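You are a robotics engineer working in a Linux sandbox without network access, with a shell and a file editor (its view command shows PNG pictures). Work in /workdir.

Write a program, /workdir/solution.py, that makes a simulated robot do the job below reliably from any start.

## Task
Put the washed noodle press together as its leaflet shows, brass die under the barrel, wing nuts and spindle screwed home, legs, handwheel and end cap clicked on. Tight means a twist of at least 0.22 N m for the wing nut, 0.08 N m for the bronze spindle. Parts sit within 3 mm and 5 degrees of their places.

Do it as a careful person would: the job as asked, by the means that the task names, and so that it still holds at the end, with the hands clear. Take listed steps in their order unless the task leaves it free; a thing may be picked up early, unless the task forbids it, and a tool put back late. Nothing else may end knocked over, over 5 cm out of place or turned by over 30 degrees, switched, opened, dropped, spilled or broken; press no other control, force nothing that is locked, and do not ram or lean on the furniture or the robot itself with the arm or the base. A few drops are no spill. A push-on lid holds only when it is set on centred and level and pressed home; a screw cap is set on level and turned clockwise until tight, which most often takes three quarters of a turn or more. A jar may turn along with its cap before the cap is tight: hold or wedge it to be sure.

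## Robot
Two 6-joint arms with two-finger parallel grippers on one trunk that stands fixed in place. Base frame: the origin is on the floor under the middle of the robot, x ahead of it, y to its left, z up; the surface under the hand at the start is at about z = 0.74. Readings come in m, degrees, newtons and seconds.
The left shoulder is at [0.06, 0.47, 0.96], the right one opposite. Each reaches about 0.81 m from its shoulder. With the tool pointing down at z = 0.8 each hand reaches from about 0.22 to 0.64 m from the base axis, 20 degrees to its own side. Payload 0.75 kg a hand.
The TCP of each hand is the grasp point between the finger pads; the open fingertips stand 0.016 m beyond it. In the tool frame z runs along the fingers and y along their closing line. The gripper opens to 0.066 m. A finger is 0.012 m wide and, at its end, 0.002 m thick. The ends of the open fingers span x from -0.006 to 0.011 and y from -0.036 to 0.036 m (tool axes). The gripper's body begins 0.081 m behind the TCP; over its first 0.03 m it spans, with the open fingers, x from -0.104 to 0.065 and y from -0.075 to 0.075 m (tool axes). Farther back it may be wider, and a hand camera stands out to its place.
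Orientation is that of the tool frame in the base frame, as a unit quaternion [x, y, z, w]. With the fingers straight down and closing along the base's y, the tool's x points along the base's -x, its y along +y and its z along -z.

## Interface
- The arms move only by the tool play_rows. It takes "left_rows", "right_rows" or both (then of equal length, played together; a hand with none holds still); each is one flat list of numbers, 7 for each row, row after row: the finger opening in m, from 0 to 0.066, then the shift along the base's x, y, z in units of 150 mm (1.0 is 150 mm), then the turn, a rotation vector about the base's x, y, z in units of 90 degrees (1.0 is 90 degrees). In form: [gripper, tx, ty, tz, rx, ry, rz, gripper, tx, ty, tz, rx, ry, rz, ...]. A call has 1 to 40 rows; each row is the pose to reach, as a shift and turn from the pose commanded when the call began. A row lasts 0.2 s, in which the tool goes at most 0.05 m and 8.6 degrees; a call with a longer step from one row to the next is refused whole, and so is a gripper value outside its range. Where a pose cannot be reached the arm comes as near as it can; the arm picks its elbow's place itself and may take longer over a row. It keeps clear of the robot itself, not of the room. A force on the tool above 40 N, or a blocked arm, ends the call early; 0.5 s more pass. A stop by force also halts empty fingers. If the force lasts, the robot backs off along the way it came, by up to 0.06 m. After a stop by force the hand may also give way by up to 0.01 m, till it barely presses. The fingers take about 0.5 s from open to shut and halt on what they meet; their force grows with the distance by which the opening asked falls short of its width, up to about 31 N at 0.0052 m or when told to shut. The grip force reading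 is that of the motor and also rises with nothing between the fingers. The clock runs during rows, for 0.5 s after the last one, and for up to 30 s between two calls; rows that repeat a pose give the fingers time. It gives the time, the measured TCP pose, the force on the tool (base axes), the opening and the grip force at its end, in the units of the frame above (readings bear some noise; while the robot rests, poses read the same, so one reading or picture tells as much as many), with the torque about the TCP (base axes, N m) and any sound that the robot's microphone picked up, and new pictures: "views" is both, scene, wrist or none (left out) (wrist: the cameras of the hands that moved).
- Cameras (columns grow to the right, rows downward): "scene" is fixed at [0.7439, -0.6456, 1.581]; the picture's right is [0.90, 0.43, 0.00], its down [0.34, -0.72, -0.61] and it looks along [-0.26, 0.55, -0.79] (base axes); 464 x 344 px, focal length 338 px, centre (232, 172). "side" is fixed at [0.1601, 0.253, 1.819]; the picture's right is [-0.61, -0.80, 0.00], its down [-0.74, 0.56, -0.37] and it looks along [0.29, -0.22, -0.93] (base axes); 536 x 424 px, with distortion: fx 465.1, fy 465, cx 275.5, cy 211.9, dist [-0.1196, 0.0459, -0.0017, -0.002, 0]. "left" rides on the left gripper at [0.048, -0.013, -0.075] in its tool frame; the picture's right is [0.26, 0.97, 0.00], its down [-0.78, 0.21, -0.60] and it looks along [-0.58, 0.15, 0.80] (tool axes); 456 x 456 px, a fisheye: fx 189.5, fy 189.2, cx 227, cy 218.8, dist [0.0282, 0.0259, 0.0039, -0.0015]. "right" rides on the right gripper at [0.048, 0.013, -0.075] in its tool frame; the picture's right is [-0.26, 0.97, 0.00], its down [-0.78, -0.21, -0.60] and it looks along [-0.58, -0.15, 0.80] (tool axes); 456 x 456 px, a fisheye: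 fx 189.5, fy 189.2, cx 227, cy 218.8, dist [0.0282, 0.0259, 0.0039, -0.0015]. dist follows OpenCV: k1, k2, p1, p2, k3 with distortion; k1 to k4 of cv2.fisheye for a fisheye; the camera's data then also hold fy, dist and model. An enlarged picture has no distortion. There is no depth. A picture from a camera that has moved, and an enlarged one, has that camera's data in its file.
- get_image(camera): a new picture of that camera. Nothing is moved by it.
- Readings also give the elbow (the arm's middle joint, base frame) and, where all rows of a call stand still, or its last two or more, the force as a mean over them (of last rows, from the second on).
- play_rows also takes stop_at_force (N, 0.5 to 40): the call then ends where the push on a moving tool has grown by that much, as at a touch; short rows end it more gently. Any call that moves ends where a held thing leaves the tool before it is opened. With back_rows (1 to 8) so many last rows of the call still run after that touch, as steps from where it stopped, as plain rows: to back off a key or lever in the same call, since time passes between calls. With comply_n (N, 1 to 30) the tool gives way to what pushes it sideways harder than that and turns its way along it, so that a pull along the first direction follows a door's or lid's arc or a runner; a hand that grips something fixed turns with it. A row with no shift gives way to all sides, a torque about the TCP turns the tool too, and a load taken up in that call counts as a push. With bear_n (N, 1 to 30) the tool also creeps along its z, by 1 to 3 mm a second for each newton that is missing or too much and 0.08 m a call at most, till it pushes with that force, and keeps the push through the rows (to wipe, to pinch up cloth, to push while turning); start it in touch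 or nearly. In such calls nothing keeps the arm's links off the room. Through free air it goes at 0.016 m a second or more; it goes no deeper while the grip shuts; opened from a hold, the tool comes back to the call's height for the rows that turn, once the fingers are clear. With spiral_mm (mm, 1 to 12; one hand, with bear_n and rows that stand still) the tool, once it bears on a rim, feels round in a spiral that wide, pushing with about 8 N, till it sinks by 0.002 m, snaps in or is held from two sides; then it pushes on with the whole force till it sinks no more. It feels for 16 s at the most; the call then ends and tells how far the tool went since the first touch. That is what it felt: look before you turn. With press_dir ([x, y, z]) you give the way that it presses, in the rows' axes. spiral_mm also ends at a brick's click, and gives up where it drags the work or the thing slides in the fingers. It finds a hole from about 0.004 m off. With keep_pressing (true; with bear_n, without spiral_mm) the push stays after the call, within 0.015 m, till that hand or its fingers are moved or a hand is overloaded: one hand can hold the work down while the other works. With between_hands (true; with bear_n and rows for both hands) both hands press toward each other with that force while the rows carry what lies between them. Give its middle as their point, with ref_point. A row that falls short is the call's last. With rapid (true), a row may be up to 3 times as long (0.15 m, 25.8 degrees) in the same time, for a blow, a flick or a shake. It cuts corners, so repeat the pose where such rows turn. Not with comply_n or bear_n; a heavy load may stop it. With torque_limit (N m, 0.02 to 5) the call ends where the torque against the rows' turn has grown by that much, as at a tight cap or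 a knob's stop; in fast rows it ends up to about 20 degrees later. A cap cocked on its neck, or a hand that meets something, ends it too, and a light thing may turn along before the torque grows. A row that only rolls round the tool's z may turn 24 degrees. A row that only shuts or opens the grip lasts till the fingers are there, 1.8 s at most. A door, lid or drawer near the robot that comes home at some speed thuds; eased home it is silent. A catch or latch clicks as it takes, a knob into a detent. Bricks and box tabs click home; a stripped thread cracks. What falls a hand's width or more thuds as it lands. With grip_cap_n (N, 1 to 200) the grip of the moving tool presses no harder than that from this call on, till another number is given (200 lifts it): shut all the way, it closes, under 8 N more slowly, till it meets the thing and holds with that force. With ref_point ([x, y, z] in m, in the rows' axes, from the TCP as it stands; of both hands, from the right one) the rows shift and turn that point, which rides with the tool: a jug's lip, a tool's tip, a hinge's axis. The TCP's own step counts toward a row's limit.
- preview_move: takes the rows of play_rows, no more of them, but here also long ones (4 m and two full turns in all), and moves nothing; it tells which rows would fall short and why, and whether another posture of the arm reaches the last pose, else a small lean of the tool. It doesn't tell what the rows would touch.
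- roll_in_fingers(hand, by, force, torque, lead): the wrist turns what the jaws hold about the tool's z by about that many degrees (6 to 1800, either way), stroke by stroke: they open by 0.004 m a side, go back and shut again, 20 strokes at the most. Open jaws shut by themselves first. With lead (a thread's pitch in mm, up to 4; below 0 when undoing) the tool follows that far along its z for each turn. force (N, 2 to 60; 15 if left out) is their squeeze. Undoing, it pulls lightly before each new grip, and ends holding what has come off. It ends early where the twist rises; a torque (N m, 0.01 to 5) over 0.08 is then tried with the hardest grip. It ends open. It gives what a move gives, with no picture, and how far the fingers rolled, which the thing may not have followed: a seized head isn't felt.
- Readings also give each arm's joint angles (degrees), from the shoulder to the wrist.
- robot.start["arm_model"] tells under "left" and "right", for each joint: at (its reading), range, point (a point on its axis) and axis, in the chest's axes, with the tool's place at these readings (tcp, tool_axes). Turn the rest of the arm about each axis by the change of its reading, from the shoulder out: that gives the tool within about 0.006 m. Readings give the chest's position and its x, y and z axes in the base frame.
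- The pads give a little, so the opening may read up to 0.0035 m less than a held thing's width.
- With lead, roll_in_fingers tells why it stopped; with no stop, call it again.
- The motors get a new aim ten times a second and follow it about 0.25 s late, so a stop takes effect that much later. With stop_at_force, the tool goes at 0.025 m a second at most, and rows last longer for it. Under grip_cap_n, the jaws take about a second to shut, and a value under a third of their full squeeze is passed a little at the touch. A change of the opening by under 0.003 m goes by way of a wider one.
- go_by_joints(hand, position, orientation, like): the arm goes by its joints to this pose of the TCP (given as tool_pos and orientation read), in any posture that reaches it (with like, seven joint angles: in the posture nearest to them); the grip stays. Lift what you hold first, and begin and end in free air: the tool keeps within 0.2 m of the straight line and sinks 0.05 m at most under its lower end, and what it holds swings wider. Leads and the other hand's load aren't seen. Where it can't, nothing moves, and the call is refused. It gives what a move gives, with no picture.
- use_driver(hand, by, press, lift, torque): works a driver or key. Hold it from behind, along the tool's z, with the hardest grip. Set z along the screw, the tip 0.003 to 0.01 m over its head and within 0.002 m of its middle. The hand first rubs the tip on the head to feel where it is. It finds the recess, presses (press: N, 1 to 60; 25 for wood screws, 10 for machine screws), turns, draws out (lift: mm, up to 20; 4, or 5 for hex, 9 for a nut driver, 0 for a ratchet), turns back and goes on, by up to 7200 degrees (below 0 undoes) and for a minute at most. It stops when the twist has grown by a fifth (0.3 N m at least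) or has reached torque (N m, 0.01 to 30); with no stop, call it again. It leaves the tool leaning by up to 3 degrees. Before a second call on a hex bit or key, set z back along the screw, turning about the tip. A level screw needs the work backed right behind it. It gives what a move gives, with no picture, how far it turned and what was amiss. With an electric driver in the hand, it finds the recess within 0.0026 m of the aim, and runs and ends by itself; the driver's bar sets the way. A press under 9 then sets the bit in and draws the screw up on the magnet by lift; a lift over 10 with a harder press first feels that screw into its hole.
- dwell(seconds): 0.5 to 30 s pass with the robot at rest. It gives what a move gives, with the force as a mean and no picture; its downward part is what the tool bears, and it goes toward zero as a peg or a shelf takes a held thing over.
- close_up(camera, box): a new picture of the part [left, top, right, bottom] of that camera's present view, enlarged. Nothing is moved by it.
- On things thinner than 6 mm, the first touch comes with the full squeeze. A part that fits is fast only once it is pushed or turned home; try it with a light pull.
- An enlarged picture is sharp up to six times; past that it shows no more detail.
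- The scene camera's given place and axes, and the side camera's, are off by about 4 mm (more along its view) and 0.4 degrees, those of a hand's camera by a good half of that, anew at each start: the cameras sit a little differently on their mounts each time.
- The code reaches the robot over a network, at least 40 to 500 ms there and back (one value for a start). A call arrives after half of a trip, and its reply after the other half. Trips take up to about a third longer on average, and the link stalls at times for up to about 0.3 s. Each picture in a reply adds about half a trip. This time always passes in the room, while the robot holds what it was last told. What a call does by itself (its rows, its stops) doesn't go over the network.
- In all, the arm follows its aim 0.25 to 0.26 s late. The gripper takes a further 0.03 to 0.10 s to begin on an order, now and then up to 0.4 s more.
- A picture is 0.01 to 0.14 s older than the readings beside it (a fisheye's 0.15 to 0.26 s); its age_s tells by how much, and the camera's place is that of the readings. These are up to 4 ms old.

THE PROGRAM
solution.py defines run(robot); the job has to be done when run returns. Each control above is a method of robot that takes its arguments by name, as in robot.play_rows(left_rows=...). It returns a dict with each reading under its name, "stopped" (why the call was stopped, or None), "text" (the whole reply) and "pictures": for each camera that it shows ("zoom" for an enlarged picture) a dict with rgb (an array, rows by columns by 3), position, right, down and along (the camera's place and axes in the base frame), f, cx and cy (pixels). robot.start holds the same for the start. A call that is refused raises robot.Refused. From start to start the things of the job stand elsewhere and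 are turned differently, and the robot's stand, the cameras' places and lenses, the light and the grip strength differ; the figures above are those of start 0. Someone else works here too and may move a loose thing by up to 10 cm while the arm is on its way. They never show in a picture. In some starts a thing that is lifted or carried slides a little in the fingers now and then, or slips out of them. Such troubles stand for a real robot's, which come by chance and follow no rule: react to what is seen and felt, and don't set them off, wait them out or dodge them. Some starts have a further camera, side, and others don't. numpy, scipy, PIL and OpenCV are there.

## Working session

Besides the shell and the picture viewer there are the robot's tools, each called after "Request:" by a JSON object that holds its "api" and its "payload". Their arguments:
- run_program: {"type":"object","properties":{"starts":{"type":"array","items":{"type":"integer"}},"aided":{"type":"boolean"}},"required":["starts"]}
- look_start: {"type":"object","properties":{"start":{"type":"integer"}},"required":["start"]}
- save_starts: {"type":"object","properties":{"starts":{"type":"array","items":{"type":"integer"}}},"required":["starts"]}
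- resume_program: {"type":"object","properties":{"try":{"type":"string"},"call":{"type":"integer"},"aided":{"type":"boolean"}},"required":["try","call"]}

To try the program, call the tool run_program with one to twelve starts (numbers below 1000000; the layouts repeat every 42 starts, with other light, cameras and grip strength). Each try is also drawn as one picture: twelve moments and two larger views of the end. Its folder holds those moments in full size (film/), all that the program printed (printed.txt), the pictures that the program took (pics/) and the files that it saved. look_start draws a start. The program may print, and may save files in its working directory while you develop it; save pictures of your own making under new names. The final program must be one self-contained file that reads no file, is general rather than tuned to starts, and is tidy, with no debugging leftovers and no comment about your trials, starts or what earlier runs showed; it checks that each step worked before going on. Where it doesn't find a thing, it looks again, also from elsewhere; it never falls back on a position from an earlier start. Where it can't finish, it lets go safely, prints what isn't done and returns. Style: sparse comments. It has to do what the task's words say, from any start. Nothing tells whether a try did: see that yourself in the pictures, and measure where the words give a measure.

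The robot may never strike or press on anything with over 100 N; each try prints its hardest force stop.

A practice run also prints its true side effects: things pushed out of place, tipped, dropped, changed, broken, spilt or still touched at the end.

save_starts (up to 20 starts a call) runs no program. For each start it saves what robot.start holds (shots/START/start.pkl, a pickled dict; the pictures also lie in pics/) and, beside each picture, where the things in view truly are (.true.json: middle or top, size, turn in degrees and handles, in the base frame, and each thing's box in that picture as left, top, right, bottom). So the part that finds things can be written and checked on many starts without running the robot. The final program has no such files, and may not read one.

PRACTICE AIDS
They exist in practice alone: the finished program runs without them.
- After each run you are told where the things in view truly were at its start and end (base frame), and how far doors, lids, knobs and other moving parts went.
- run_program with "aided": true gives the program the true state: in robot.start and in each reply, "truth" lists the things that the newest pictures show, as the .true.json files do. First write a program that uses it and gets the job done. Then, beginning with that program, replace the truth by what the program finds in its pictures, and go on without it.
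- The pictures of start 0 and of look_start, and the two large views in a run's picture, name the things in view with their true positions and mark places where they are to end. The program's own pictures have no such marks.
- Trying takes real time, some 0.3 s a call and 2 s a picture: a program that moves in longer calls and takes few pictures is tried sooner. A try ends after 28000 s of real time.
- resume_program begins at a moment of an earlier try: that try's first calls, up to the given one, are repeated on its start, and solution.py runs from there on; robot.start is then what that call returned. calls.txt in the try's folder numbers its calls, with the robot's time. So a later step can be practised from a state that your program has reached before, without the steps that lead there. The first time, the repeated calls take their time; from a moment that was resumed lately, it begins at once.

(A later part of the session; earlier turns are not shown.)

```bash
cd /workdir; ls; ls src dev runs | head -120; wc -l src/*.py
```

```text
bak
dev
pics
runs
shots
solution.py
src
start0
dev:
__pycache__
basic.py
calres.pkl
cam.py
ed.py
fake
fitdims.py
lg.py
lib.py
mont.py
rect.py
s1.py
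s10.py
s11.py
s12.py
s13.py
s2.py
s3.py
s4.py
s5.py
s6.py
s7.py
s8.py
s9.py
t1.py
t10.py
t11.py
t12.py
t2.py
t3.py
t4.py
t5.py
t6.py
t7.py
t8.py
t9.py
x1.py

runs:
002_start0
003_start0
004_start0
005_start0
006_start0
006_start1
006_start2
006_start3
007_start0
008_start0
008_start10
008_start4
009_start0
009_start4
010_start4
011_start4
012_start0
012_start1
012_start12
012_start14
012_start15
012_start17
012_start18
012_start2
012_start3
012_start5
012_start7
012_start9
013_start0
013_start15
013_start5
014_start0
014_start15
014_start17
014_start18
014_start7
015_start0
015_start15
015_start17
015_start18
015_start3
016_start15
017_start15
018_start15
019_start15
020_start15
021_start15
022_start15
023_start15
024_start15
025_start15
026_start15
027_start10
027_start11
027_start13
027_start16
027_start19
027_start4
027_start6
027_start8
027_start9

src:
a_geom.py
b_parts.py
c_vision.py
d_arm.py
e_search.py
f_plan.py
g_work.py
h_screw.py
i_job.py
   251 src/a_geom.py
   188 src/b_parts.py
   231 src/c_vision.py
   314 src/d_arm.py
   229 src/e_search.py
   437 src/f_plan.py
   594 src/g_work.py
   192 src/h_screw.py
   138 src/i_job.py
  2574 total
```

```bash
cd /workdir; cat src/a_geom.py src/b_parts.py
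```

```text
"""Assembles the noodle press.

Every part has a small geometric model. Its edges are fitted to the pictures to find the part, to learn where the
soft arms truly are, and to line up what a hand holds with its place. The base is fixed near the end of the arms'
reach, so grasps are planned with a leaning tool and checked for room.
"""
import contextlib
import copy
import functools
import heapq
import itertools
import re

import cv2
import numpy as np
from scipy.spatial.transform import Rotation

cv2.setNumThreads(1)

MM = 0.001
DEG = np.pi / 180
BENCH = 0.74
PIXEL_MIDDLE = 0.5
HANDS = ("left", "right")
UP = np.array([0.0, 0.0, 1.0])


# ---------------------------------------------------------------- frames

def norm(v):
    return float(np.linalg.norm(v))


def unit(v):
    return np.asarray(v, float) / (np.linalg.norm(v, axis=-1, keepdims=True) + 1e-12)


def wrap(a, period=2 * np.pi):
    return (a + period / 2) % period - period / 2


def rot(v):
    return cv2.Rodrigues(np.asarray(v, float))[0]


def rotvec(R):
    return Rotation.from_matrix(R).as_rotvec()


def frame(t=(0, 0, 0), R=None):
    T = np.eye(4)
    T[:3, 3] = t
    if R is not None:
        T[:3, :3] = R
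    return T


def flat(x, y, z, yaw=0.0):
    return frame((x, y, z), rot([0, 0, yaw]))


def inv(T):
    return frame(-T[:3, :3].T @ T[:3, 3], T[:3, :3].T)


def apply(T, P):
    return np.asarray(P) @ T[:3, :3].T + T[:3, 3]


def shifted(T, d):
    return frame(T[:3, 3] + d, T[:3, :3])


def nudged(T, x, pivot=None):
    """T shifted by x[:3] and turned by x[3:] about pivot, all in the outer frame."""
    pivot = T[:3, 3] if pivot is None else pivot
    R = rot(x[3:])
    return frame(pivot + R @ (T[:3, 3] - pivot) + x[:3], R @ T[:3, :3])


def gap(A, B):
    """The shift and turn that take A to B."""
    return np.r_[B[:3, 3] - A[:3, 3], rotvec(B[:3, :3] @ A[:3, :3].T)]


def yaw_of(T):
    return float(np.arctan2(T[1, 0], T[0, 0]))


def lean_of(T):
    return float(np.arccos(np.clip(T[2, 2], -1, 1)))


def spin(T, angle):
    return T @ flat(0, 0, 0, angle)


def skews(P):
    S = np.zeros(P.shape[:-1] + (3, 3))
    S[..., 0, 1], S[..., 0, 2], S[..., 1, 2] = -P[..., 2], P[..., 1], -P[..., 0]
    return S - np.swapaxes(S, -1, -2)


# ---------------------------------------------------------------- shapes

class Shape:
    """A part made of upright rounds and slabs (given in mm): its edges, outlines and solid volume."""

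    def __init__(self):
        self.points, self.tangents = np.zeros((0, 3)), np.zeros((0, 3))
        self.flanks = np.zeros((0, 5))
        self.solids = []
        self.low, self.high = np.full(3, 1.0), np.full(3, -1.0)

    def _add(self, P, T):
        self.points = np.vstack([self.points, P * MM])
        self.tangents = np.vstack([self.tangents, T])

    def _solid(self, at, z0, z1, half, boxy, holes):
        at, half = np.array(at) * MM, np.array(half) * MM
        self.solids.append((at, z0 * MM, z1 * MM, half, boxy, np.array(holes, float).reshape(-1, 3) * MM))
        self.low = np.minimum(self.low, [*(at - half), z0 * MM])
        self.high = np.maximum(self.high, [*(at + half), z1 * MM])

    def arc(self, z, r, at=(0, 0), start=0.0, sweep=2 * np.pi, count=None):
        count = count or max(4, int(sweep / np.pi * (8 + 0.9 * r)))
        a = start + sweep * (np.arange(count) + 0.5) / count
        c, s = np.cos(a), np.sin(a)
        self._add(np.c_[at[0] + r * c, at[1] + r * s, 0 * a + z], np.c_[-s, c, 0 * a])
        return self

    def line(self, a, b, count=None):
        a, b = np.array(a, float), np.array(b, float)
        count = count or max(3, int(norm(b - a) / 5))
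        self._add(a + np.outer((np.arange(count) + 0.5) / count, b - a), np.tile(unit(b - a), (count, 1)))
        return self

    def round(self, z0, z1, r0, r1=None, bore=0.0, at=(0, 0), rims="bt", bores="bt", flank=True):
        r1 = r0 if r1 is None else r1
        for key, z, r in (("b", z0, r0), ("t", z1, r1)):
            if key in rims:
                self.arc(z, r, at)
            if bore and key in bores:
                self.arc(z, bore, at)
        if flank:
            count = 1 + int(np.sqrt(z1 - z0) * 2)
            u = (np.arange(count) + 0.5) / count
            rows = np.c_[0 * u + at[0], 0 * u + at[1], z0 + u * (z1 - z0), r0 + u * (r1 - r0)] * MM
            self.flanks = np.vstack([self.flanks, np.c_[rows, 0 * u + (r1 - r0) / (z1 - z0)]])
        self._solid(at, z0, z1, [min(r0, r1)] * 2, False, [(*at, bore)] if bore else [])
        return self

    def slab(self, z0, z1, hx, hy, corner=0.0, holes=(), at=(0, 0), rims="bt", spacing=5):
        corners = [(at[0] + sx * (hx - corner), at[1] + sy * (hy - corner)) for sx, sy in ((1, 1), (-1, 1), (-1, -1), (1, -1))]
        for key, z in (("b", z0), ("t", z1)):
            if key not in rims:
                continue
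            for k, (x, y) in enumerate(corners):
                (u, v), out = corners[k - 1], corner * np.array([np.cos(k * np.pi / 2), np.sin(k * np.pi / 2), 0])
                self.line(out + (u, v, z), out + (x, y, z), max(3, int(np.hypot(x - u, y - v) / spacing)))
                if corner > 3:
                    self.arc(z, corner, (x, y), k * np.pi / 2, np.pi / 2, int(2 + 2.5 * corner / spacing))
            for x, y, r in holes:
                self.arc(z, r, (x, y))
        if corner > 10:
            for xy in corners:
                self.round(z0, z1, corner, at=xy, rims="")
                self.solids[-1] = self.solids[-1][:-1] + (np.array(holes) * MM,)
            self._solid(at, z0, z1, (hx, hy - corner), True, holes)
            hx -= corner
        self._solid(at, z0, z1, (hx, hy), True, holes)
        return self

    @property
    def middle(self):
        return (self.low + self.high) / 2

    @property
    def radius(self):
        return norm(self.high - self.low) / 2

    def hull(self):
        """Points spread over the surface."""
        P = np.vstack([self.edges(eye)[0] for eye in ([1, 0, 0], [0, 1, 0])])
        return P[np.unique(np.rint(P / 0.007), axis=0, return_index=True)[1]]

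    def edges(self, eye):
        """Points and tangents of all edges and outlines for a viewer at eye."""
        x, y, z, r, slope = self.flanks.T
        dx, dy = eye[0] - x, eye[1] - y
        half = np.arccos(np.clip((r + slope * (eye[2] - z)) / (np.hypot(dx, dy) + 1e-9), -1, 1))
        P, T = [self.points], [self.tangents]
        for side in (-1, 1):
            a = np.arctan2(dy, dx) + side * half
            P.append(np.c_[x + r * np.cos(a), y + r * np.sin(a), z])
            T.append(unit(np.c_[slope * np.cos(a), slope * np.sin(a), 0 * a + 1]))
        return np.vstack(P), np.vstack(T)

    def hides(self, P, eye, grow):
        """Which points the shape, grown by that much, hides from eye."""
        hidden = np.zeros(len(P), bool)
        D = eye - P
        D = np.where(np.abs(D) < 1e-9, 1e-9, D)
        flat_sq = D[:, 0] ** 2 + D[:, 1] ** 2

        def through_circle(x, y, r):
            ox, oy = P[:, 0] - x, P[:, 1] - y
            b = (ox * D[:, 0] + oy * D[:, 1]) / flat_sq
            disc = b * b - (ox * ox + oy * oy - r * r) / flat_sq
            root = np.where(disc > 0, np.sqrt(np.abs(disc)), -9.0)
            return -b - root, -b + root

        def through_band(axis, lo, hi):
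            a, b = (lo - P[:, axis]) / D[:, axis], (hi - P[:, axis]) / D[:, axis]
            return np.minimum(a, b), np.maximum(a, b)

        for at, z0, z1, half, boxy, holes in self.solids:
            spans = [through_band(2, z0 - grow, z1 + grow)]
            if boxy:
                spans += [through_band(k, at[k] - half[k] - grow, at[k] + half[k] + grow) for k in (0, 1)]
            else:
                spans.append(through_circle(*at, half[0] + grow))
            enter = np.maximum(np.max([s[0] for s in spans], 0), 0)
            leave = np.minimum(np.min([s[1] for s in spans], 0), 1)
            hit = leave > enter
            if hit.any():
                for x, y, r in holes:
                    a, b = through_circle(x, y, r - grow)
                    hit &= ~((a <= enter) & (b >= leave))
                hidden |= hit
        return hidden

    def distance(self, P):
        """Distance of points from the solid volume, below zero inside."""
        best = np.full(len(P), 1.0)
        for at, z0, z1, half, boxy, holes in self.solids:
            d = P[:, :2] - at
            if boxy:
                d = np.abs(d) - half
                side = np.hypot(*np.maximum(d, 0).T) + np.minimum(d.max(1), 0)
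            else:
                side = np.hypot(*d.T) - half[0]
            for x, y, r in holes:
                side = np.maximum(side, r - np.hypot(P[:, 0] - x, P[:, 1] - y))
            tall = np.maximum(z0 - P[:, 2], P[:, 2] - z1)
            outside = np.hypot(np.maximum(side, 0), np.maximum(tall, 0))
            best = np.minimum(best, outside + np.minimum(np.maximum(side, tall), 0))
        return best


PEGS = [(80 * a, 36 * b) for a in (-1, 1) for b in (-1, 1)]
AXIS_Y, POST_X, RING_X, RING_Y = 30, 58, 40, -55


def make_shapes():
    base = Shape().slab(0, 16, 105, 85, rims="").slab(0.6, 15.9, 104.4, 84.4, 2, rims="b")
    for s in (-1, 1):
        base.line((-102, s * 84.4, 15.7), (102, s * 84.4, 15.7)).line((s * 104.4, -82, 15.7), (s * 104.4, 82, 15.7))
        base.round(16, 21, 26.45, bore=22.8, at=(s * RING_X, RING_Y))
    base.solids = base.solids[2:] + [(np.zeros(2), 0.001, 0.0156, np.array([0.1043, 0.0843]), True, np.zeros((0, 3)))]
    base.round(16, 20.1, 37.75, bore=34.5, at=(0, AXIS_Y))
    for x, y in PEGS:
        base.round(16, 30.4, 4.95, at=(x, y + AXIS_Y)).round(30.4, 32, 4.95, 3.6, at=(x, y + AXIS_Y), rims="t")

    table = Shape().slab(0, 8, 95, 50, 8, [(x, y, 5.55) for x, y in PEGS] + [(0, 0, 17.9)]).round(8, 18, 25.15, bore=22.85)
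    nut = Shape().round(0, 10, 9, bore=4.55)
    for s in (-1, 1):
        at = (s * POST_X, 0)
        table.round(8, 108, 6.45, at=at).round(108, 132.8, 3.95, at=at).round(132.8, 134, 3.95, 2.8, at=at, rims="t")
        nut.slab(3.2, 18.4, 5.5, 1.7, at=(s * 13.2, 0), spacing=1.1)
        for a in (-1, 1):
            nut.line((s * 18.6, a * 1.6, 4), (s * 18.6, a * 1.6, 17.5), 12).line((s * 7.8, a * 1.6, 11), (s * 7.8, a * 1.6, 17.5), 6)

    return {
        "base": base,
        "leg": Shape().round(0, 60, 10.9).round(60, 69.3, 4.95).round(69.3, 71, 4.95, 3.2, rims="t").arc(17, 10.9),
        "dish": Shape().round(0, 9, 32.5, 35.6, 30.5, rims="b", bores="").round(9, 18, 35.6, 38.8, 33.5, rims="", bores="")
        .round(18, 27.6, 38.8, 42, 36.6, rims="t", bores="").round(0, 3, 31, rims="", flank=False).arc(3.2, 30.3),
        "table": table,
        "seal": Shape().round(0.4, 4.7, 29.35, bore=25.9),
        "stand": Shape().round(0, 10, 28.7, rims="b").round(10, 12.8, 24.3, rims="t", flank=False),
        "die": Shape().round(0, 16.8, 22).round(16.8, 18, 22, 20.8, rims="", flank=False),
        "barrel": Shape().round(0, 70, 29.15, bore=26.5),
        "piston": Shape().round(0, 14, 25.35).round(14, 74.2, 8.95).round(74.2, 76, 7.5, rims="", flank=False),
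        "lid": Shape().round(7, 16, 29.1, bore=9.8).round(0, 7, 25.3, bore=9.8, rims="b", bores="b"),
        "yoke": Shape().slab(0, 14, 75, 18, 11, [(-POST_X, 0, 4.4), (POST_X, 0, 4.4), (0, 0, 6.45)], spacing=2),
        "nut": nut,
        "spindle": Shape().round(0, 34, 5.85).round(34, 48, 14.8).round(48, 75.5, 4.95).round(75.5, 77, 3.8, rims="", flank=False),
        "wheel": Shape().round(0, 10, 41.5, bore=32.7).round(0, 17, 13.9, bore=5.4),
        "cap": Shape().round(0, 14.3, 10.95).round(14.3, 19.6, 10.95, 6.6, rims="t"),
        "holder": Shape().slab(0, 5, 25, 25).round(5, 25, 12, bore=7),
    }


SHAPES = make_shapes()


# ---------------------------------------------------------------- arm kinematics

UPPER_ARM, FOREARM, WRIST = 0.3059, 0.3, 0.1998
TOOL_AXES = np.array([[0, 0, 1.0], [0, 1, 0], [-1, 0, 0]])
DOWN = np.diag([-1.0, 1, -1])


def about(axis, angle):
    """Turns about one axis, for any array of angles."""
    angle = np.asarray(angle, float)
    R = np.zeros(angle.shape + (3, 3))
    i, j = (axis + 1) % 3, (axis + 2) % 3
    R[..., axis, axis] = 1
    R[..., i, i] = R[..., j, j] = np.cos(angle)
    R[..., j, i] = np.sin(angle)
    R[..., i, j] = -np.sin(angle)
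    return R


def tool_turn(azimuth, tilt, roll=0.0):
    """The tool pointing down, then leaning so that the fingers point out along azimuth."""
    return about(2, azimuth) @ about(1, -np.asarray(tilt)) @ DOWN @ about(2, roll)


def joints_for(shoulder, T):
    """Waist, shoulder, elbow, forearm roll, wrist bend and wrist roll for any array of tool poses."""
    w = T[..., :3, 3] - WRIST * T[..., :3, 2] - shoulder
    d = np.linalg.norm(w, axis=-1)
    waist = np.arctan2(w[..., 1], w[..., 0])
    lift = np.arccos(np.clip((UPPER_ARM ** 2 + d * d - FOREARM ** 2) / (2 * UPPER_ARM * d), -1, 1))
    elbow = np.arccos(np.clip((d * d - UPPER_ARM ** 2 - FOREARM ** 2) / (2 * UPPER_ARM * FOREARM), -1, 1))
    pitch = -np.arcsin(w[..., 2] / d) - lift
    M = np.swapaxes(about(2, waist) @ about(1, pitch + elbow), -1, -2) @ T[..., :3, :3] @ TOOL_AXES.T
    bend = np.arccos(np.clip(M[..., 0, 0], -1, 1))
    return np.stack([waist, pitch, elbow, np.arctan2(M[..., 1, 0], -M[..., 2, 0]), bend,
                     np.arctan2(M[..., 0, 1], M[..., 0, 2])], -1)


def forward(shoulder, q):
    """The tool pose, and each joint's point and axis, for any array of joint angles."""
    R, p, points, axes = np.eye(3), np.zeros(q.shape[:-1] + (3,)) + shoulder, [], []
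    for j, (axis, length) in enumerate(zip((2, 1, 1, 0, 1, 0), (0, UPPER_ARM, FOREARM, 0, 0, WRIST))):
        R = R @ about(axis, q[..., j])
        points.append(p)
        axes.append(R[..., axis])
        p = p + length * R[..., 0]
    T = np.zeros(q.shape[:-1] + (4, 4))
    T[..., :3, :3], T[..., :3, 3], T[..., 3, 3] = R @ TOOL_AXES, p, 1
    return T, np.array(points), np.array(axes)


def reach_margin(q):
    """How far joint angles lie inside the arm's limits, in metres at the wrist (a degree counts as 3 mm)."""
    stretch = np.sqrt(UPPER_ARM ** 2 + FOREARM ** 2 + 2 * UPPER_ARM * FOREARM * np.cos(np.maximum(q[..., 2], 0)))
    q = q / DEG
    turns = np.min([-9.8 - q[..., 1], (q[..., 4] - 8) / 2, 124 - q[..., 4], 110 - np.abs(q[..., 3]),
                    172 - np.abs(q[..., 5]), 160 - q[..., 2]], 0)
    return np.minimum(0.603 - stretch, turns * 3 * MM)


# ---------------------------------------------------------------- the gripper's shape

FINGER = [(16, -2, 7, 2.5), (0, -7.7, 10.4, 10), (-16, -13.5, 14, 17), (-35, -20, 18, 24), (-58, -26, 24, 26)]
FINGER_OUTLINE = [((-1.9, 0, 16.4), (-25.7, 6.6, -50)), ((6.9, 3.9, 17.2), (18, 24.6, -35)), ((0, 0, 16.4), (5.5, 0, 16.3))]
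BODY = [((-14, 26), (-75, 75), (-100, -81)), ((-22, 26), (-72, 72), (-120, -100)), ((-34, 22), (-28, 28), (-145, -95)),
        ((-104, -56), (-22, 22), (-140, -84)), ((-60, -30), (-11, 11), (-138, -110)), ((-30, 30), (-32, 32), (-225, -145))]
CAMERA_BOX = {"left": ((34, 66), (-30, 4), (-104, -76)), "right": ((34, 66), (-4, 30), (-104, -76))}


def boxes(rows):
    shape = Shape()
    for (x0, x1), (y0, y1), (z0, z1) in rows:
        shape.slab(z0, z1, (x1 - x0) / 2, (y1 - y0) / 2, at=((x0 + x1) / 2, (y0 + y1) / 2), rims="")
    return shape


def finger_at(z):
    table = np.array(FINGER[::-1], float)
    return [np.interp(z, table[:, 0], table[:, k]) for k in (1, 2, 3)]


def finger_shape(side):
    cuts = [16, 11, 6, 0, -7, -15, -25, -36, -48, -62, -81]
    rows = []
    for z1, z0 in zip(cuts, cuts[1:]):
        x0, x1, thick = finger_at(max((z0 + z1) / 2, -58))
        rows.append(((x0, x1), sorted((0, side * thick)), (z0, z1)))
    return boxes(rows)


FINGER_SHAPES = {side: finger_shape(side) for side in (-1, 1)}
BODY_SHAPE = boxes(BODY)


def hand_bodies(T, width, grow):
    fingers = [(shape, T @ frame((0, side * width / 2, 0)), grow) for side, shape in FINGER_SHAPES.items()]
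    return fingers + [(BODY_SHAPE, T, grow)]


LIMB = Shape().round(-40, 340, 52, rims="", flank=False)


def arm_bodies(shoulder, q):
    T, points, _ = forward(shoulder, q)
    bodies = hand_bodies(T, 0.066, 0.02)
    for a, b in ((points[1], points[2]), (points[2], points[3]), (points[1], points[1] - UP * 0.3 + 1e-3)):
        turn = unit(np.cross(UP, b - a)) * np.arccos(unit(b - a)[2])
        bodies.append((LIMB, frame(a, rot(turn)), 0.01))
    return bodies


def skin(rows, spacing):
    """Points on the faces of boxes given in mm."""
    points = []
    for box in rows:
        axes = [np.linspace(lo, hi, int((hi - lo) / spacing) + 2) for lo, hi in box]
        block = np.stack(np.meshgrid(*axes, indexing="ij"), -1)
        inner = np.zeros(block.shape[:3], bool)
        inner[1:-1, 1:-1, 1:-1] = True
        points.append(block[~inner])
    return np.vstack(points) * MM


def finger_skin():
    points = []
    for z in np.r_[16, 12, 7, np.arange(0, -81, -8)]:
        x0, x1, thick = finger_at(z)
        points += [(x, y, z) for x in np.linspace(x0, x1, int((x1 - x0) / 9) + 2) for y in np.linspace(0, thick, int(thick / 12) + 2)]
    return np.array(points) * MM


FINGER_SKIN = finger_skin()
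BODY_SKINS = {hand: skin(BODY + [CAMERA_BOX[hand]], 13) for hand in HANDS}


def hand_skin(hand, width):
    """Points on the hand; how much nearer than the rest each may come to things; and which lie on the pads."""
    finger = FINGER_SKIN + [0, width / 2, 0]
    P = np.vstack([finger, finger * [1, -1, 1], BODY_SKINS[hand]])
    pads = (np.abs(np.abs(P[:, 1]) - width / 2) < 1e-6) & (np.arange(len(P)) < 2 * len(finger))
    return P, np.interp(P[:, 2], [-0.03, 0.016], [0, 7 * MM]), pads
```

```bash
cd /workdir; cat src/b_parts.py | head -0; cat src/f_plan.py
```

```text
# ---------------------------------------------------------------- room to move

FAR = 0.03
LEAST_ROOM, LEAST_MARGIN = 3 * MM, 3 * MM
CLUTTER_HEIGHT = 0.05


class Thing:
    """A thing with its pose: in the room, or in the hand while it is held."""

    def __init__(self, kind, pose, shape=None):
        self.kind, self.pose, self.shape = kind, pose, shape or kind.shape
        self.name, self.faintest = (kind.name, kind.faintest) if kind else ("", 0.0)
        self.fitted, self.quality = False, 0.0

    @property
    def body(self):
        return self.shape, self.pose


class Scene:
    """The known things, and a map of where anything else stands."""

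    def __init__(self):
        self.things, self.daring = [], 0.0
        self.apart = np.full(Sheet.SIZE, 1.0, np.float32)
        self.height = np.full(Sheet.SIZE, CLUTTER_HEIGHT, np.float32)
        self.bare = np.zeros(Sheet.SIZE, np.float32)

    def named(self, name):
        return [t for t in self.things if t.name == name]

    @contextlib.contextmanager
    def changed(self, added=(), gone=()):
        before = self.things
        self.things = [t for t in before if t not in gone and t not in added] + list(added)
        try:
            yield
        finally:
            self.things = before

    def covers(self, but=None):
        return [(t.shape, t.pose, -0.12 * MM) for t in self.things if t is not but]

    @staticmethod
    def footprint(thing):
        P = Sheet.places() + UP * (thing.pose[2, 3] + 4 * MM)
        near = np.linalg.norm(P - thing.pose[:3, 3], axis=-1) < 2 * thing.shape.radius + FAR
        near[near] = thing.shape.distance(apply(inv(thing.pose), P[near])) < 0.016
        return near

    def add_found(self, thing):
        """Adds a thing that may have been taken for clutter."""
        self.things.append(thing)
        self.apart = cv2.distanceTransform(((self.apart > 0) | self.footprint(thing)).astype(np.uint8), cv2.DIST_L2, 3) * MM

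    def map_clutter(self, sheets):
        seen = np.any([s.weight > 0 for s in sheets], 0)
        bench = np.any([(s.weight > 0) & (paint_match(s.tones.astype(np.float32), "bench") > 0.4) for s in sheets], 0)
        x, y, _ = np.moveaxis(Sheet.places(), -1, 0)
        own = np.any([self.footprint(thing) for thing in self.things], 0)
        odd = cv2.morphologyEx((seen & ~bench & ~own).astype(np.uint8), cv2.MORPH_OPEN, np.ones((5, 5)))
        self.bare = cv2.distanceTransform(((seen | own) & (odd == 0)).astype(np.uint8), cv2.DIST_L2, 3) * MM
        odd = cv2.morphologyEx(odd * (x > WORK_AREA[0, 0] + 0.01), cv2.MORPH_CLOSE, np.ones((13, 13)))
        depth = cv2.distanceTransform(odd, cv2.DIST_L2, 3) * MM
        odd[(y < -0.3) & (x < 0.66) & (depth < 0.025)] = 0
        self.apart = cv2.distanceTransform(1 - odd, cv2.DIST_L2, 3) * MM
        self.height = np.clip(1.8 * depth * ((x > 0.62) & (np.abs(y) < 0.33)), CLUTTER_HEIGHT, 0.25)

    def lookup(self, table, P):
        at = np.clip(((P[..., :2] - Sheet.CORNER) / MM).astype(int), 0, np.array(Sheet.SIZE) - 1)
        return table[at[..., 0], at[..., 1]]

    def distances(self, P, target=None, bonus=0.0):
        """How far points lie from everything, up to FAR; from the middle of the target, bonus is added."""
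        z = P[:, 2] - BENCH
        d = np.minimum(z, FAR)
        d = np.minimum(d, np.maximum(P[:, 0] - 0.19, z - 0.11))
        low = np.nonzero((z < CLUTTER_HEIGHT + FAR) | (P[:, 0] > 0.62))[0]
        above = z[low] - self.lookup(self.height, P[low])
        d[low] = np.minimum(d[low], np.hypot(self.lookup(self.apart, P[low]), np.maximum(above, 0)))
        x, y = P[:, 0].copy(), P[:, 1].copy()
        for thing in self.things:
            centre, span = apply(thing.pose, thing.shape.middle), np.abs(thing.pose[:3, :3]) @ (thing.shape.high - thing.shape.middle) + FAR
            near = np.nonzero((z < centre[2] + span[2] - BENCH) & (np.abs(x - centre[0]) < span[0]) & (np.abs(y - centre[1]) < span[1]))[0]
            if len(near):
                local = apply(inv(thing.pose), P[near])
                spared = bonus[near % len(bonus)] * (np.hypot(*local[:, :2].T) < 0.043) if thing is target else 0
                d[near] = np.minimum(d[near], thing.shape.distance(local) + spared)
        return d

    def room(self, arm, poses, width, load=None, target=None, close=True):
        """The least room round the hand, forearm and load (shape, pose in the hand) at each tool pose."""
        poses = np.asarray(poses).reshape(-1, 4, 4)
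        if len(poses) > 100:
            return np.concatenate([self.room(arm, part, width, load, target, close) for part in np.array_split(poses, len(poses) // 50)])
        P, allowed, pads = hand_skin(arm.hand, width)
        if load:
            P = np.vstack([P, apply(load[1], load[0].hull)])
        P = np.concatenate([P @ np.swapaxes(poses[:, :3, :3], 1, 2) + poses[:, None, :3, 3], arm.forearm(poses)], 1)
        allowed, bonus = (np.pad(a * close, (0, P.shape[1] - len(a))) for a in (allowed, pads * 7 * MM))
        d = self.distances(P.reshape(-1, 3), target, bonus).reshape(P.shape[:2])
        return np.where(d > -0.7 * MM, d + allowed + self.daring, d).min(1, initial=FAR)


def route(scene, arm, goal, width, load=None):
    """Joint angles, one set to a row, that take the arm clear of everything to the true pose goal."""
    start = arm.true_of(arm.read)
    poses = [start, goal]
    for end in (start, goal):
        inward = unit((arm.shoulder - end[:3, 3]) * [1, 1, 0])
        backward = unit(-end[:3, 2] * [1, 1, 0] + 0.05 * inward)
        moves = [UP * up + inward * back for up, back in ((0.04, 0), (0.1, 0), (0.07, 0.05), (0.16, 0.04), (0.1, 0.13), (0.22, 0.13))]
        moves += [-0.05 * end[:3, 2], -0.11 * end[:3, 2], 0.06 * backward + 0.015 * UP, 0.11 * backward + 0.04 * UP]
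        poses += [shifted(end, d) for d in moves]
        poses += [frame(arm.shoulder - inward * out + UP * up, tool_turn(np.arctan2(-inward[1], -inward[0]), 25 * DEG))
                  for out, up in ((0.4, 0.05), (0.42, 0.16))]
    poses = np.array(poses)
    poses = poses[(arm.margin(poses) > 0) | (np.arange(len(poses)) < 2)]
    nodes = arm.true_joints(poses)
    nodes[0], nodes[1] = arm.angles, arm.joints(arm.read_of(goal))
    ends = scene.room(arm, poses[:2], width, load, close=False)
    offsets = [gap(arm.rough_pose(nodes[k]), poses[k]) for k in (0, 1)]
    scale = np.array([0.55, 0.55, 0.4, 0.2, 0.22, 0.17])

    def length(a, b):
        return norm((nodes[a] - nodes[b]) * scale)

    def leg(a, b):
        count = int(length(a, b) / 0.012) + 2
        qs = nodes[a] + np.linspace(0, 1, count)[:, None] * (nodes[b] - nodes[a])
        away = np.linalg.norm((qs[:, None] - nodes[:2]) * scale, axis=-1)
        tools = arm.rough_pose(qs)
        tools[:, :3, 3] += np.exp(-away / 0.08) @ np.array(offsets)[:, :3]
        room = scene.room(arm, tools, width, load, close=False)
        needed = np.minimum(0.026, (np.minimum(ends, 0.012) - 2.5 * MM + 0.16 * np.maximum(away - 0.04, 0)).min(1))
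        return qs, room, float((room - needed).min())

    for slack in (0, 4 * MM, 9 * MM):
        queue, done = [(length(0, 1), 0.0, [0], [])], set()
        while queue:
            _, cost, path, legs = heapq.heappop(queue)
            if path[-1] in done:
                continue
            if len(path) > 1:
                qs, room, spare = leg(*path[-2:])
                if spare < -slack:
                    continue
                legs = legs + [(qs, room)]
            if path[-1] == 1:
                return paced(legs, scale)
            done.add(path[-1])
            for n in set(range(len(nodes))) - done:
                total = cost + length(path[-1], n) + 0.02
                heapq.heappush(queue, (total + length(n, 1), total, path + [n], legs))
    raise Stuck(f"the {arm.hand} arm has no clear way")


def paced(legs, scale):
    """Rows along the legs: slow where room is short, at corners and at both ends."""
    rows = []
    for qs, room in legs:
        total = norm((qs[-1] - qs[0]) * scale) + 1e-6
        room = cv2.erode(room.astype(np.float32), np.ones((5, 1))).ravel()
        gone = 0.0
        while gone < total:
            pace = np.interp(np.interp(gone / total, np.linspace(0, 1, len(room)), room), [0.008, FAR], [0.007, 0.034])
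            gone = min(total, gone + min(pace, 0.008 + 0.7 * gone, 0.003 + 0.45 * (total - gone)))
            rows.append(qs[0] + (qs[-1] - qs[0]) * gone / total)
    return rows


# ---------------------------------------------------------------- grasps

class Grasp:
    """The tool's pose in a part's frame, the part's width there, and the squeeze."""

    def __init__(self, pose, width, force, cost, play=22):
        self.pose, self.width, self.force, self.cost = pose, width * MM, force, cost
        self.opening = min(OPEN, self.width + play * MM)
        self.release = min(OPEN, self.width + 10 * MM)


# Height of the lowest fingertip corner, depth of the part's axis on the pads, width (all mm) and squeeze (N).
PINCHES = {"leg": (32, 2, 22, 200), "table": (9.5, 10, 50.3, 200), "seal": (0, 11, 58.7, 9), "barrel": (40, 3, 58.3, 200),
           "piston": (60, 8, 18, 200), "lid": (7.5, 9, 58.3, 200), "yoke": (2, 8, 36, 200), "wing nut": (1.5, 10, 18, 200),
           "spindle": (33, 8, 29.7, 200), "handwheel": (10.7, 10, 27.9, 200), "end cap": (2, 9, 22, 200),
           "brass die": (10.5, 10, 44, 200), "black die": (6, 9, 44, 200), "white die": (6, 9, 44, 200)}


def pinch(tip, depth, tilt, azimuth=0.0, x=0.0):
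    R = tool_turn(azimuth, tilt)
    z = tip + (16 - depth) * np.cos(tilt) + 4.5 * abs(np.sin(tilt))
    return frame((np.array([x, 0, z]) - R @ [2.5, 0, depth]) * MM, R)


@functools.cache
def grasps_for(name):
    grasps = []
    for degrees in range(-20, 66, 5):
        tilt, cost = degrees * DEG, ((degrees - 22) / 25) ** 2
        if name == "dish":
            for side in (-1, 1):
                wall = frame((0, side * 35.5 * MM, 13 * MM), about(0, -side * 19 * DEG))
                grasps.append(Grasp(wall @ pinch(0, 9, tilt), 3, 200, cost, 17))
            continue
        tip, depth, width, force = PINCHES[name]
        if name == "table":
            past_posts = (80, 90, 100) if degrees > 30 else (20, 30, 40, 50, 130, 140, 150, 160) if degrees < 20 else ()
            grasps += [Grasp(pinch(tip, depth, tilt, a * DEG), width, force, cost) for a in past_posts]
        elif name == "yoke":
            for x, higher in itertools.product((0, -12, -24, -34), (0, 3, 6) if degrees > 45 else (0,)):
                grasps.append(Grasp(pinch(tip + higher, depth, tilt, 0, x), width, force, cost + (x / 12) ** 2 + higher, 30))
        else:
            grasps.append(Grasp(pinch(tip, depth, tilt), width, force, cost))
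            if name == "barrel":
                grasps.append(Grasp(pinch(52, 8, tilt), width, force, cost + 0.5))
            if name == "wing nut":
                grasps.append(Grasp(pinch(4, 9, tilt, np.pi / 2), 37.6, 15, cost + 1.5, 18))
    return grasps


def holds_for(name):
    """Ways to pull a large part over the bench: the table by a post, the yoke with the fingertips behind it."""
    if name == "table":
        ways = itertools.product((45, 75), range(0, 51, 10), range(0, 360, 20))
        return [Grasp(pinch(tip, 4, tilt * DEG, a * DEG, POST_X), 12.9, 200, tip / 50) for tip, tilt, a in ways]
    holds = []
    for x, tilt in itertools.product((-24, -12, 0, 12, 24), np.arange(30, 56, 5) * DEG) if name == "yoke" else ():
        behind = 18 + 8.5 * np.tan(tilt + 12 * DEG) + 4 / np.cos(tilt + 12 * DEG) + 4.5 * np.cos(tilt)
        holds.append(Grasp(shifted(pinch(5, 16, tilt, np.pi / 2, x), [0, behind * MM, 0]), 44, 0, (x / 20) ** 2 + 2 * tilt, 0))
    return holds


def turns_of(period, skews=(0.0,)):
    """The turns of a part that a grasp may go by, with their costs."""
    turns = np.arange(0, 2 * np.pi - 1e-6, period or 10 * DEG)
    return (turns[:, None] + skews).ravel(), np.tile((np.array(skews) / (9 * DEG)) ** 2, len(turns))


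def rate(scene, arm, grasps, place, turns, target=None, rise=0.0):
    """For each grasp the least cost of working at the part's pose place, and the part's pose turned to suit."""
    turned = place @ np.array([flat(0, 0, 0, a) for a in turns[0]])
    tools = turned[None] @ np.array([g.pose for g in grasps])[:, None]
    raised = tools.copy()
    raised[..., 2, 3] += rise
    margin = np.minimum(arm.margin(tools), arm.margin(raised)) + scene.daring
    q = arm.true_joints(tools)
    costs = (np.maximum(0.045 - margin, 0) / 0.02) ** 2 + (q[..., 3] / 1.1) ** 2 + (q[..., 5] / 2.0) ** 2 + 0.03 / np.maximum(margin, 1e-4) + turns[1]
    costs[margin < LEAST_MARGIN] = np.inf
    widths = np.array([g.opening if target else g.release for g in grasps])
    for width in set(widths):
        test = np.isfinite(costs) & (widths == width)[:, None]
        if test.any():
            room = np.minimum(scene.room(arm, tools[test], width, target=target), scene.room(arm, (tools[test] + raised[test]) / 2, width, target=target))
            costs[test] += np.where(room < LEAST_ROOM, np.inf, (np.maximum(0.016 - room, 0) / 0.005) ** 2 + 0.01 / np.maximum(room - 2 * MM, 1e-4))
    return costs.min(1), turned[costs.argmin(1)]


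def rate_takes(scene, arms, thing):
    """Each arm's rates for taking a thing. A yoke may be gripped askew, as it then swings flat to the pads."""
    skews = [0.0]
    with scene.changed([thing]):
        for side in (-1, 1) if thing.name == "yoke" and thing.pose[2, 3] < BENCH + 0.01 else ():
            skews += itertools.takewhile(lambda a: fits(scene, thing, spin(thing.pose, a), 5 * MM), side * DEG * np.array([10, 20, 30]))
        return [rate(scene, arm, grasps_for(thing.name), thing.pose, turns_of(thing.kind.period, skews), thing, 0.03) for arm in arms]


def standoff(scene, arm, aim, width, target):
    """The shift from a grasp to a pose in free air along a straight way, and the least room on that way."""
    back, lengths, choices = -aim[:3, 2], np.arange(0.005, 0.16, 0.005), []
    for k, way in enumerate(unit([UP, UP + back, back, back * [1, 1, 0] + 0.4 * UP])):
        poses = np.array([shifted(aim, way * d) for d in lengths])
        tight = np.minimum.accumulate(scene.room(arm, poses, width, target=target))
        loose = scene.room(arm, poses, width, close=False)
        merit = 2 * np.minimum(tight, 0.011) + np.minimum(loose, 0.015) - 0.05 * lengths - 0.0004 * k
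        barred = (lengths < 0.03) | (arm.margin(poses) + scene.daring < 0)
        best = (merit - barred).argmax()
        choices.append((merit[best] - barred[best], way * lengths[best], min(tight[best], loose[best]) - barred[best]))
    return max(choices, key=lambda c: c[0])[1:]


def free_height(scene, arm, heights):
    """The first of these rises of the hand at which it and its load are clear of everything, or the last within reach."""
    poses = np.array([shifted(arm.true_of(arm.read), h * UP) for h in heights])
    poses = poses[:max(1, np.minimum.accumulate(arm.margin(poses) > -2 * MM).sum())]
    clear = scene.room(arm, poses, arm.width, arm.held.body, close=False) > 8 * MM
    return heights[clear.argmax() if clear.any() else len(poses) - 1]


def fits(scene, thing, T, room):
    """Whether the thing would stand free on the bench at T."""
    foot = apply(T, thing.shape.hull[thing.shape.hull[:, 2] < 0.02] * [1, 1, 0] + UP * 6 * MM)
    lows = [other.shape.distance(apply(inv(other.pose), foot)).min() for other in scene.things if other is not thing]
    return min(lows) > room and scene.lookup(scene.bare, foot).min() > room - 3 * MM


def rests_for(scene, thing):
    """Free places on the bench that both arms reach, roomiest first."""
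    P = grid(np.arange(0.3, 0.62, 0.01), np.arange(-0.3, 0.4, 0.01), BENCH).reshape(-1, 3)
    room = scene.lookup(scene.bare, P)
    for other in scene.things:
        for z in (4 * MM, 12 * MM):
            room = np.minimum(room, other.shape.distance(apply(inv(other.pose), P + UP * z)))
    room = room - min(thing.shape.high[:2])
    merit, places = np.minimum(room, 0.06) - 0.15 * np.hypot(P[:, 0] - 0.33, P[:, 1]), []
    merit[room < 0.011] = -np.inf
    while len(places) < (6 if thing.kind.large else 10) and np.isfinite(merit.max()):
        places.append(P[merit.argmax()])
        merit[np.linalg.norm(P - places[-1], axis=1) < 0.04] = -np.inf
    rests = [flat(*p, a) for p in places for a in (np.arange(0, np.pi, 20 * DEG) if thing.kind.period else [0])]
    return [T for T in rests if not thing.kind.large or fits(scene, thing, T, 0.011)]


# ---------------------------------------------------------------- plans

HOVER = 9 * MM
DETOUR = 7.0


class Seat:
    """Where a part goes: its pose, the heights above it (mm) where it meets an opening, and the part that takes it up."""

    def __init__(self, name, pose, entries=(), host=None, click=False, clear=0.0, force=0, any_way_round=False):
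        self.name, self.pose, self.entries, self.host = name, pose, [e * MM for e in entries], host
        self.period = 0.0 if any_way_round else KINDS[name].period
        self.click, self.force = click, 24 if click else force
        self.clear = max([clear * MM] + self.entries)
        self.rise = self.clear + HOVER
        self.meant, self.part = None, None


class Plan:
    """One arm takes a thing, turned as source, with a grasp and carries or drags it to goal: its seat or a rest."""

    def __init__(self, cost=np.inf, thing=None, arm=None, grasp=None, source=None, goal=None):
        self.cost, self.thing, self.arm, self.grasp, self.source, self.goal = cost, thing, arm, grasp, source, goal
        self.resting = self.dragging = False
        self.gripped, self.tries = 0.0, 0


def cheapest(plans):
    return min(plans, key=lambda p: p.cost, default=Plan())


def way_cost(scene, plan, there, turned, width):
    """The cost of the open hand's way to or from a thing."""
    with scene.changed([there]):
        room = standoff(scene, plan.arm, turned @ plan.grasp.pose, width, there)[1]
    return np.inf if room < 2 * MM else (max(0.007 - room, 0) / 0.002) ** 2


def best_plan(scene, arms, thing, takes, puts):
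    """The cheapest carry in which the open hand also has a way to the thing and away from it."""
    grasps, best = grasps_for(thing.name), Plan()
    plans = [Plan(cost + grasp.cost, thing, arm, grasp, source, goal) for arm, (take, sources), (put, goals) in zip(arms, takes, puts)
             for cost, grasp, source, goal in zip(take + put, grasps, sources, goals)]
    for plan in sorted(plans, key=lambda p: p.cost)[:12]:
        if plan.cost < best.cost:
            plan.cost += way_cost(scene, plan, thing, plan.source, plan.grasp.opening)
            plan.cost += way_cost(scene, plan, Thing(thing.kind, plan.goal), plan.goal, plan.grasp.release)
            best = cheapest([best, plan])
    return best


def ease(scene, arms, thing):
    """The cost of lifting a thing and setting it down again."""
    takes = rate_takes(scene, arms, thing)
    with scene.changed(gone=[thing]):
        return best_plan(scene, arms, thing, takes, takes).cost


def drags_for(scene, arm, thing):
    """Straight pulls over free bench, with a turn where the fingers have a grip."""
    holds = holds_for(thing.name)
    with scene.changed([thing]):
        costs, sources = rate(scene, arm, holds, thing.pose, turns_of(thing.kind.period), thing)
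    plans = [Plan(cost + hold.cost, thing, arm, hold, source) for cost, hold, source in zip(costs, holds, sources) if np.isfinite(cost)]
    plans = sorted(plans, key=lambda p: p.cost)[:6]
    for plan in plans:
        plan.cost += way_cost(scene, plan, thing, plan.source, plan.grasp.opening)
    plan = cheapest(plans)
    if not np.isfinite(plan.cost):
        return
    tool, gripping = plan.source @ plan.grasp.pose, plan.grasp.force > 0
    back = unit((arm.shoulder - tool[:3, 3] if gripping else -tool[:3, 2]) * [1, 1, 0])
    for swing, turn in itertools.product((0, -0.6, 0.6) if gripping else (0, -0.25, 0.25), (0, -0.06, 0.06) if gripping else (0,)):
        for step in range(1, 13):
            goal = nudged(plan.source, np.r_[rot(UP * swing) @ back * 0.01 * step, UP * turn * step], tool[:3, 3])
            hand = goal @ plan.grasp.pose
            if not fits(scene, thing, goal, min(step, 4) * 2 * MM) or arm.margin(hand) < 0 or scene.room(arm, hand, plan.grasp.opening)[0] < 4 * MM:
                break
            if step in (4, 6, 9, 12):
                drag = copy.copy(plan)
                drag.goal, drag.dragging = goal, True
                yield drag


def plan_move(scene, arms, thing, seat):
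    """The plan that takes the thing to its seat; or, where that is much better, first to another place on the bench."""
    def least(*rates):
        return min(sum(costs for costs, _ in own).min() for own in zip(*rates))

    grasps, takes = grasps_for(thing.name), rate_takes(scene, arms, thing)
    with scene.changed(gone=[thing]):
        puts = [rate(scene, arm, grasps, seat.pose, turns_of(seat.period), None, seat.rise) for arm in arms]
        plan = best_plan(scene, arms, thing, takes, puts)
        floor = min((put + [g.cost for g in grasps]).min() for put, _ in puts)
        for rest in rests_for(scene, thing) if plan.cost > least(takes) + floor + DETOUR + 2 else ():
            stand_in = Thing(thing.kind, rest)
            there = rate_takes(scene, arms, stand_in)
            if least(takes, there) + least(there, puts) + DETOUR < plan.cost:
                first = best_plan(scene, arms, thing, takes, there)
                first.cost += best_plan(scene, arms, stand_in, there, puts).cost + DETOUR
                first.resting = True
                plan = cheapest([plan, first])
        for arm in arms if thing.kind.large and thing.pose[2, 3] < BENCH + 0.01 and plan.cost > floor + 4 * DETOUR else ():
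            for drag in drags_for(scene, arm, thing):
                stand_in = Thing(thing.kind, drag.goal)
                there = rate_takes(scene, arms, stand_in)
                drag.cost += min(best_plan(scene, arms, stand_in, there, puts).cost, 2 * least(there) + floor + 3 * DETOUR) + 2 * DETOUR
                plan = cheapest([plan, drag])
    return plan


def replan(scene, plan, seat):
    """Suits a carry to how the thing has come to lie in the hand; turns to a rest if the seat is out of reach or refuses."""
    arm, held, grasp = plan.arm, plan.thing, copy.copy(plan.grasp)
    grasp.pose = inv(held.pose)
    places = [] if plan.resting or plan.tries > 1 else [(seat, 0.0)]
    places += [(Seat(held.name, T), 100.0) for T in rests_for(scene, held)]
    places += [(Seat(held.name, plan.source), 120.0)] * bool(plan.source[2, 3] < BENCH + 0.015)
    rated = [(rate(scene, arm, [grasp], place.pose, turns_of(place.period), None, place.rise), extra) for place, extra in places]
    options = [(costs[0] + extra, goals[0], extra > 0) for (costs, goals), extra in rated if np.isfinite(costs[0])]
    if not options:
        raise Stuck(f"there is no place to set the {held.name} down")
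    _, plan.goal, plan.resting = min(options, key=lambda option: option[0])
```

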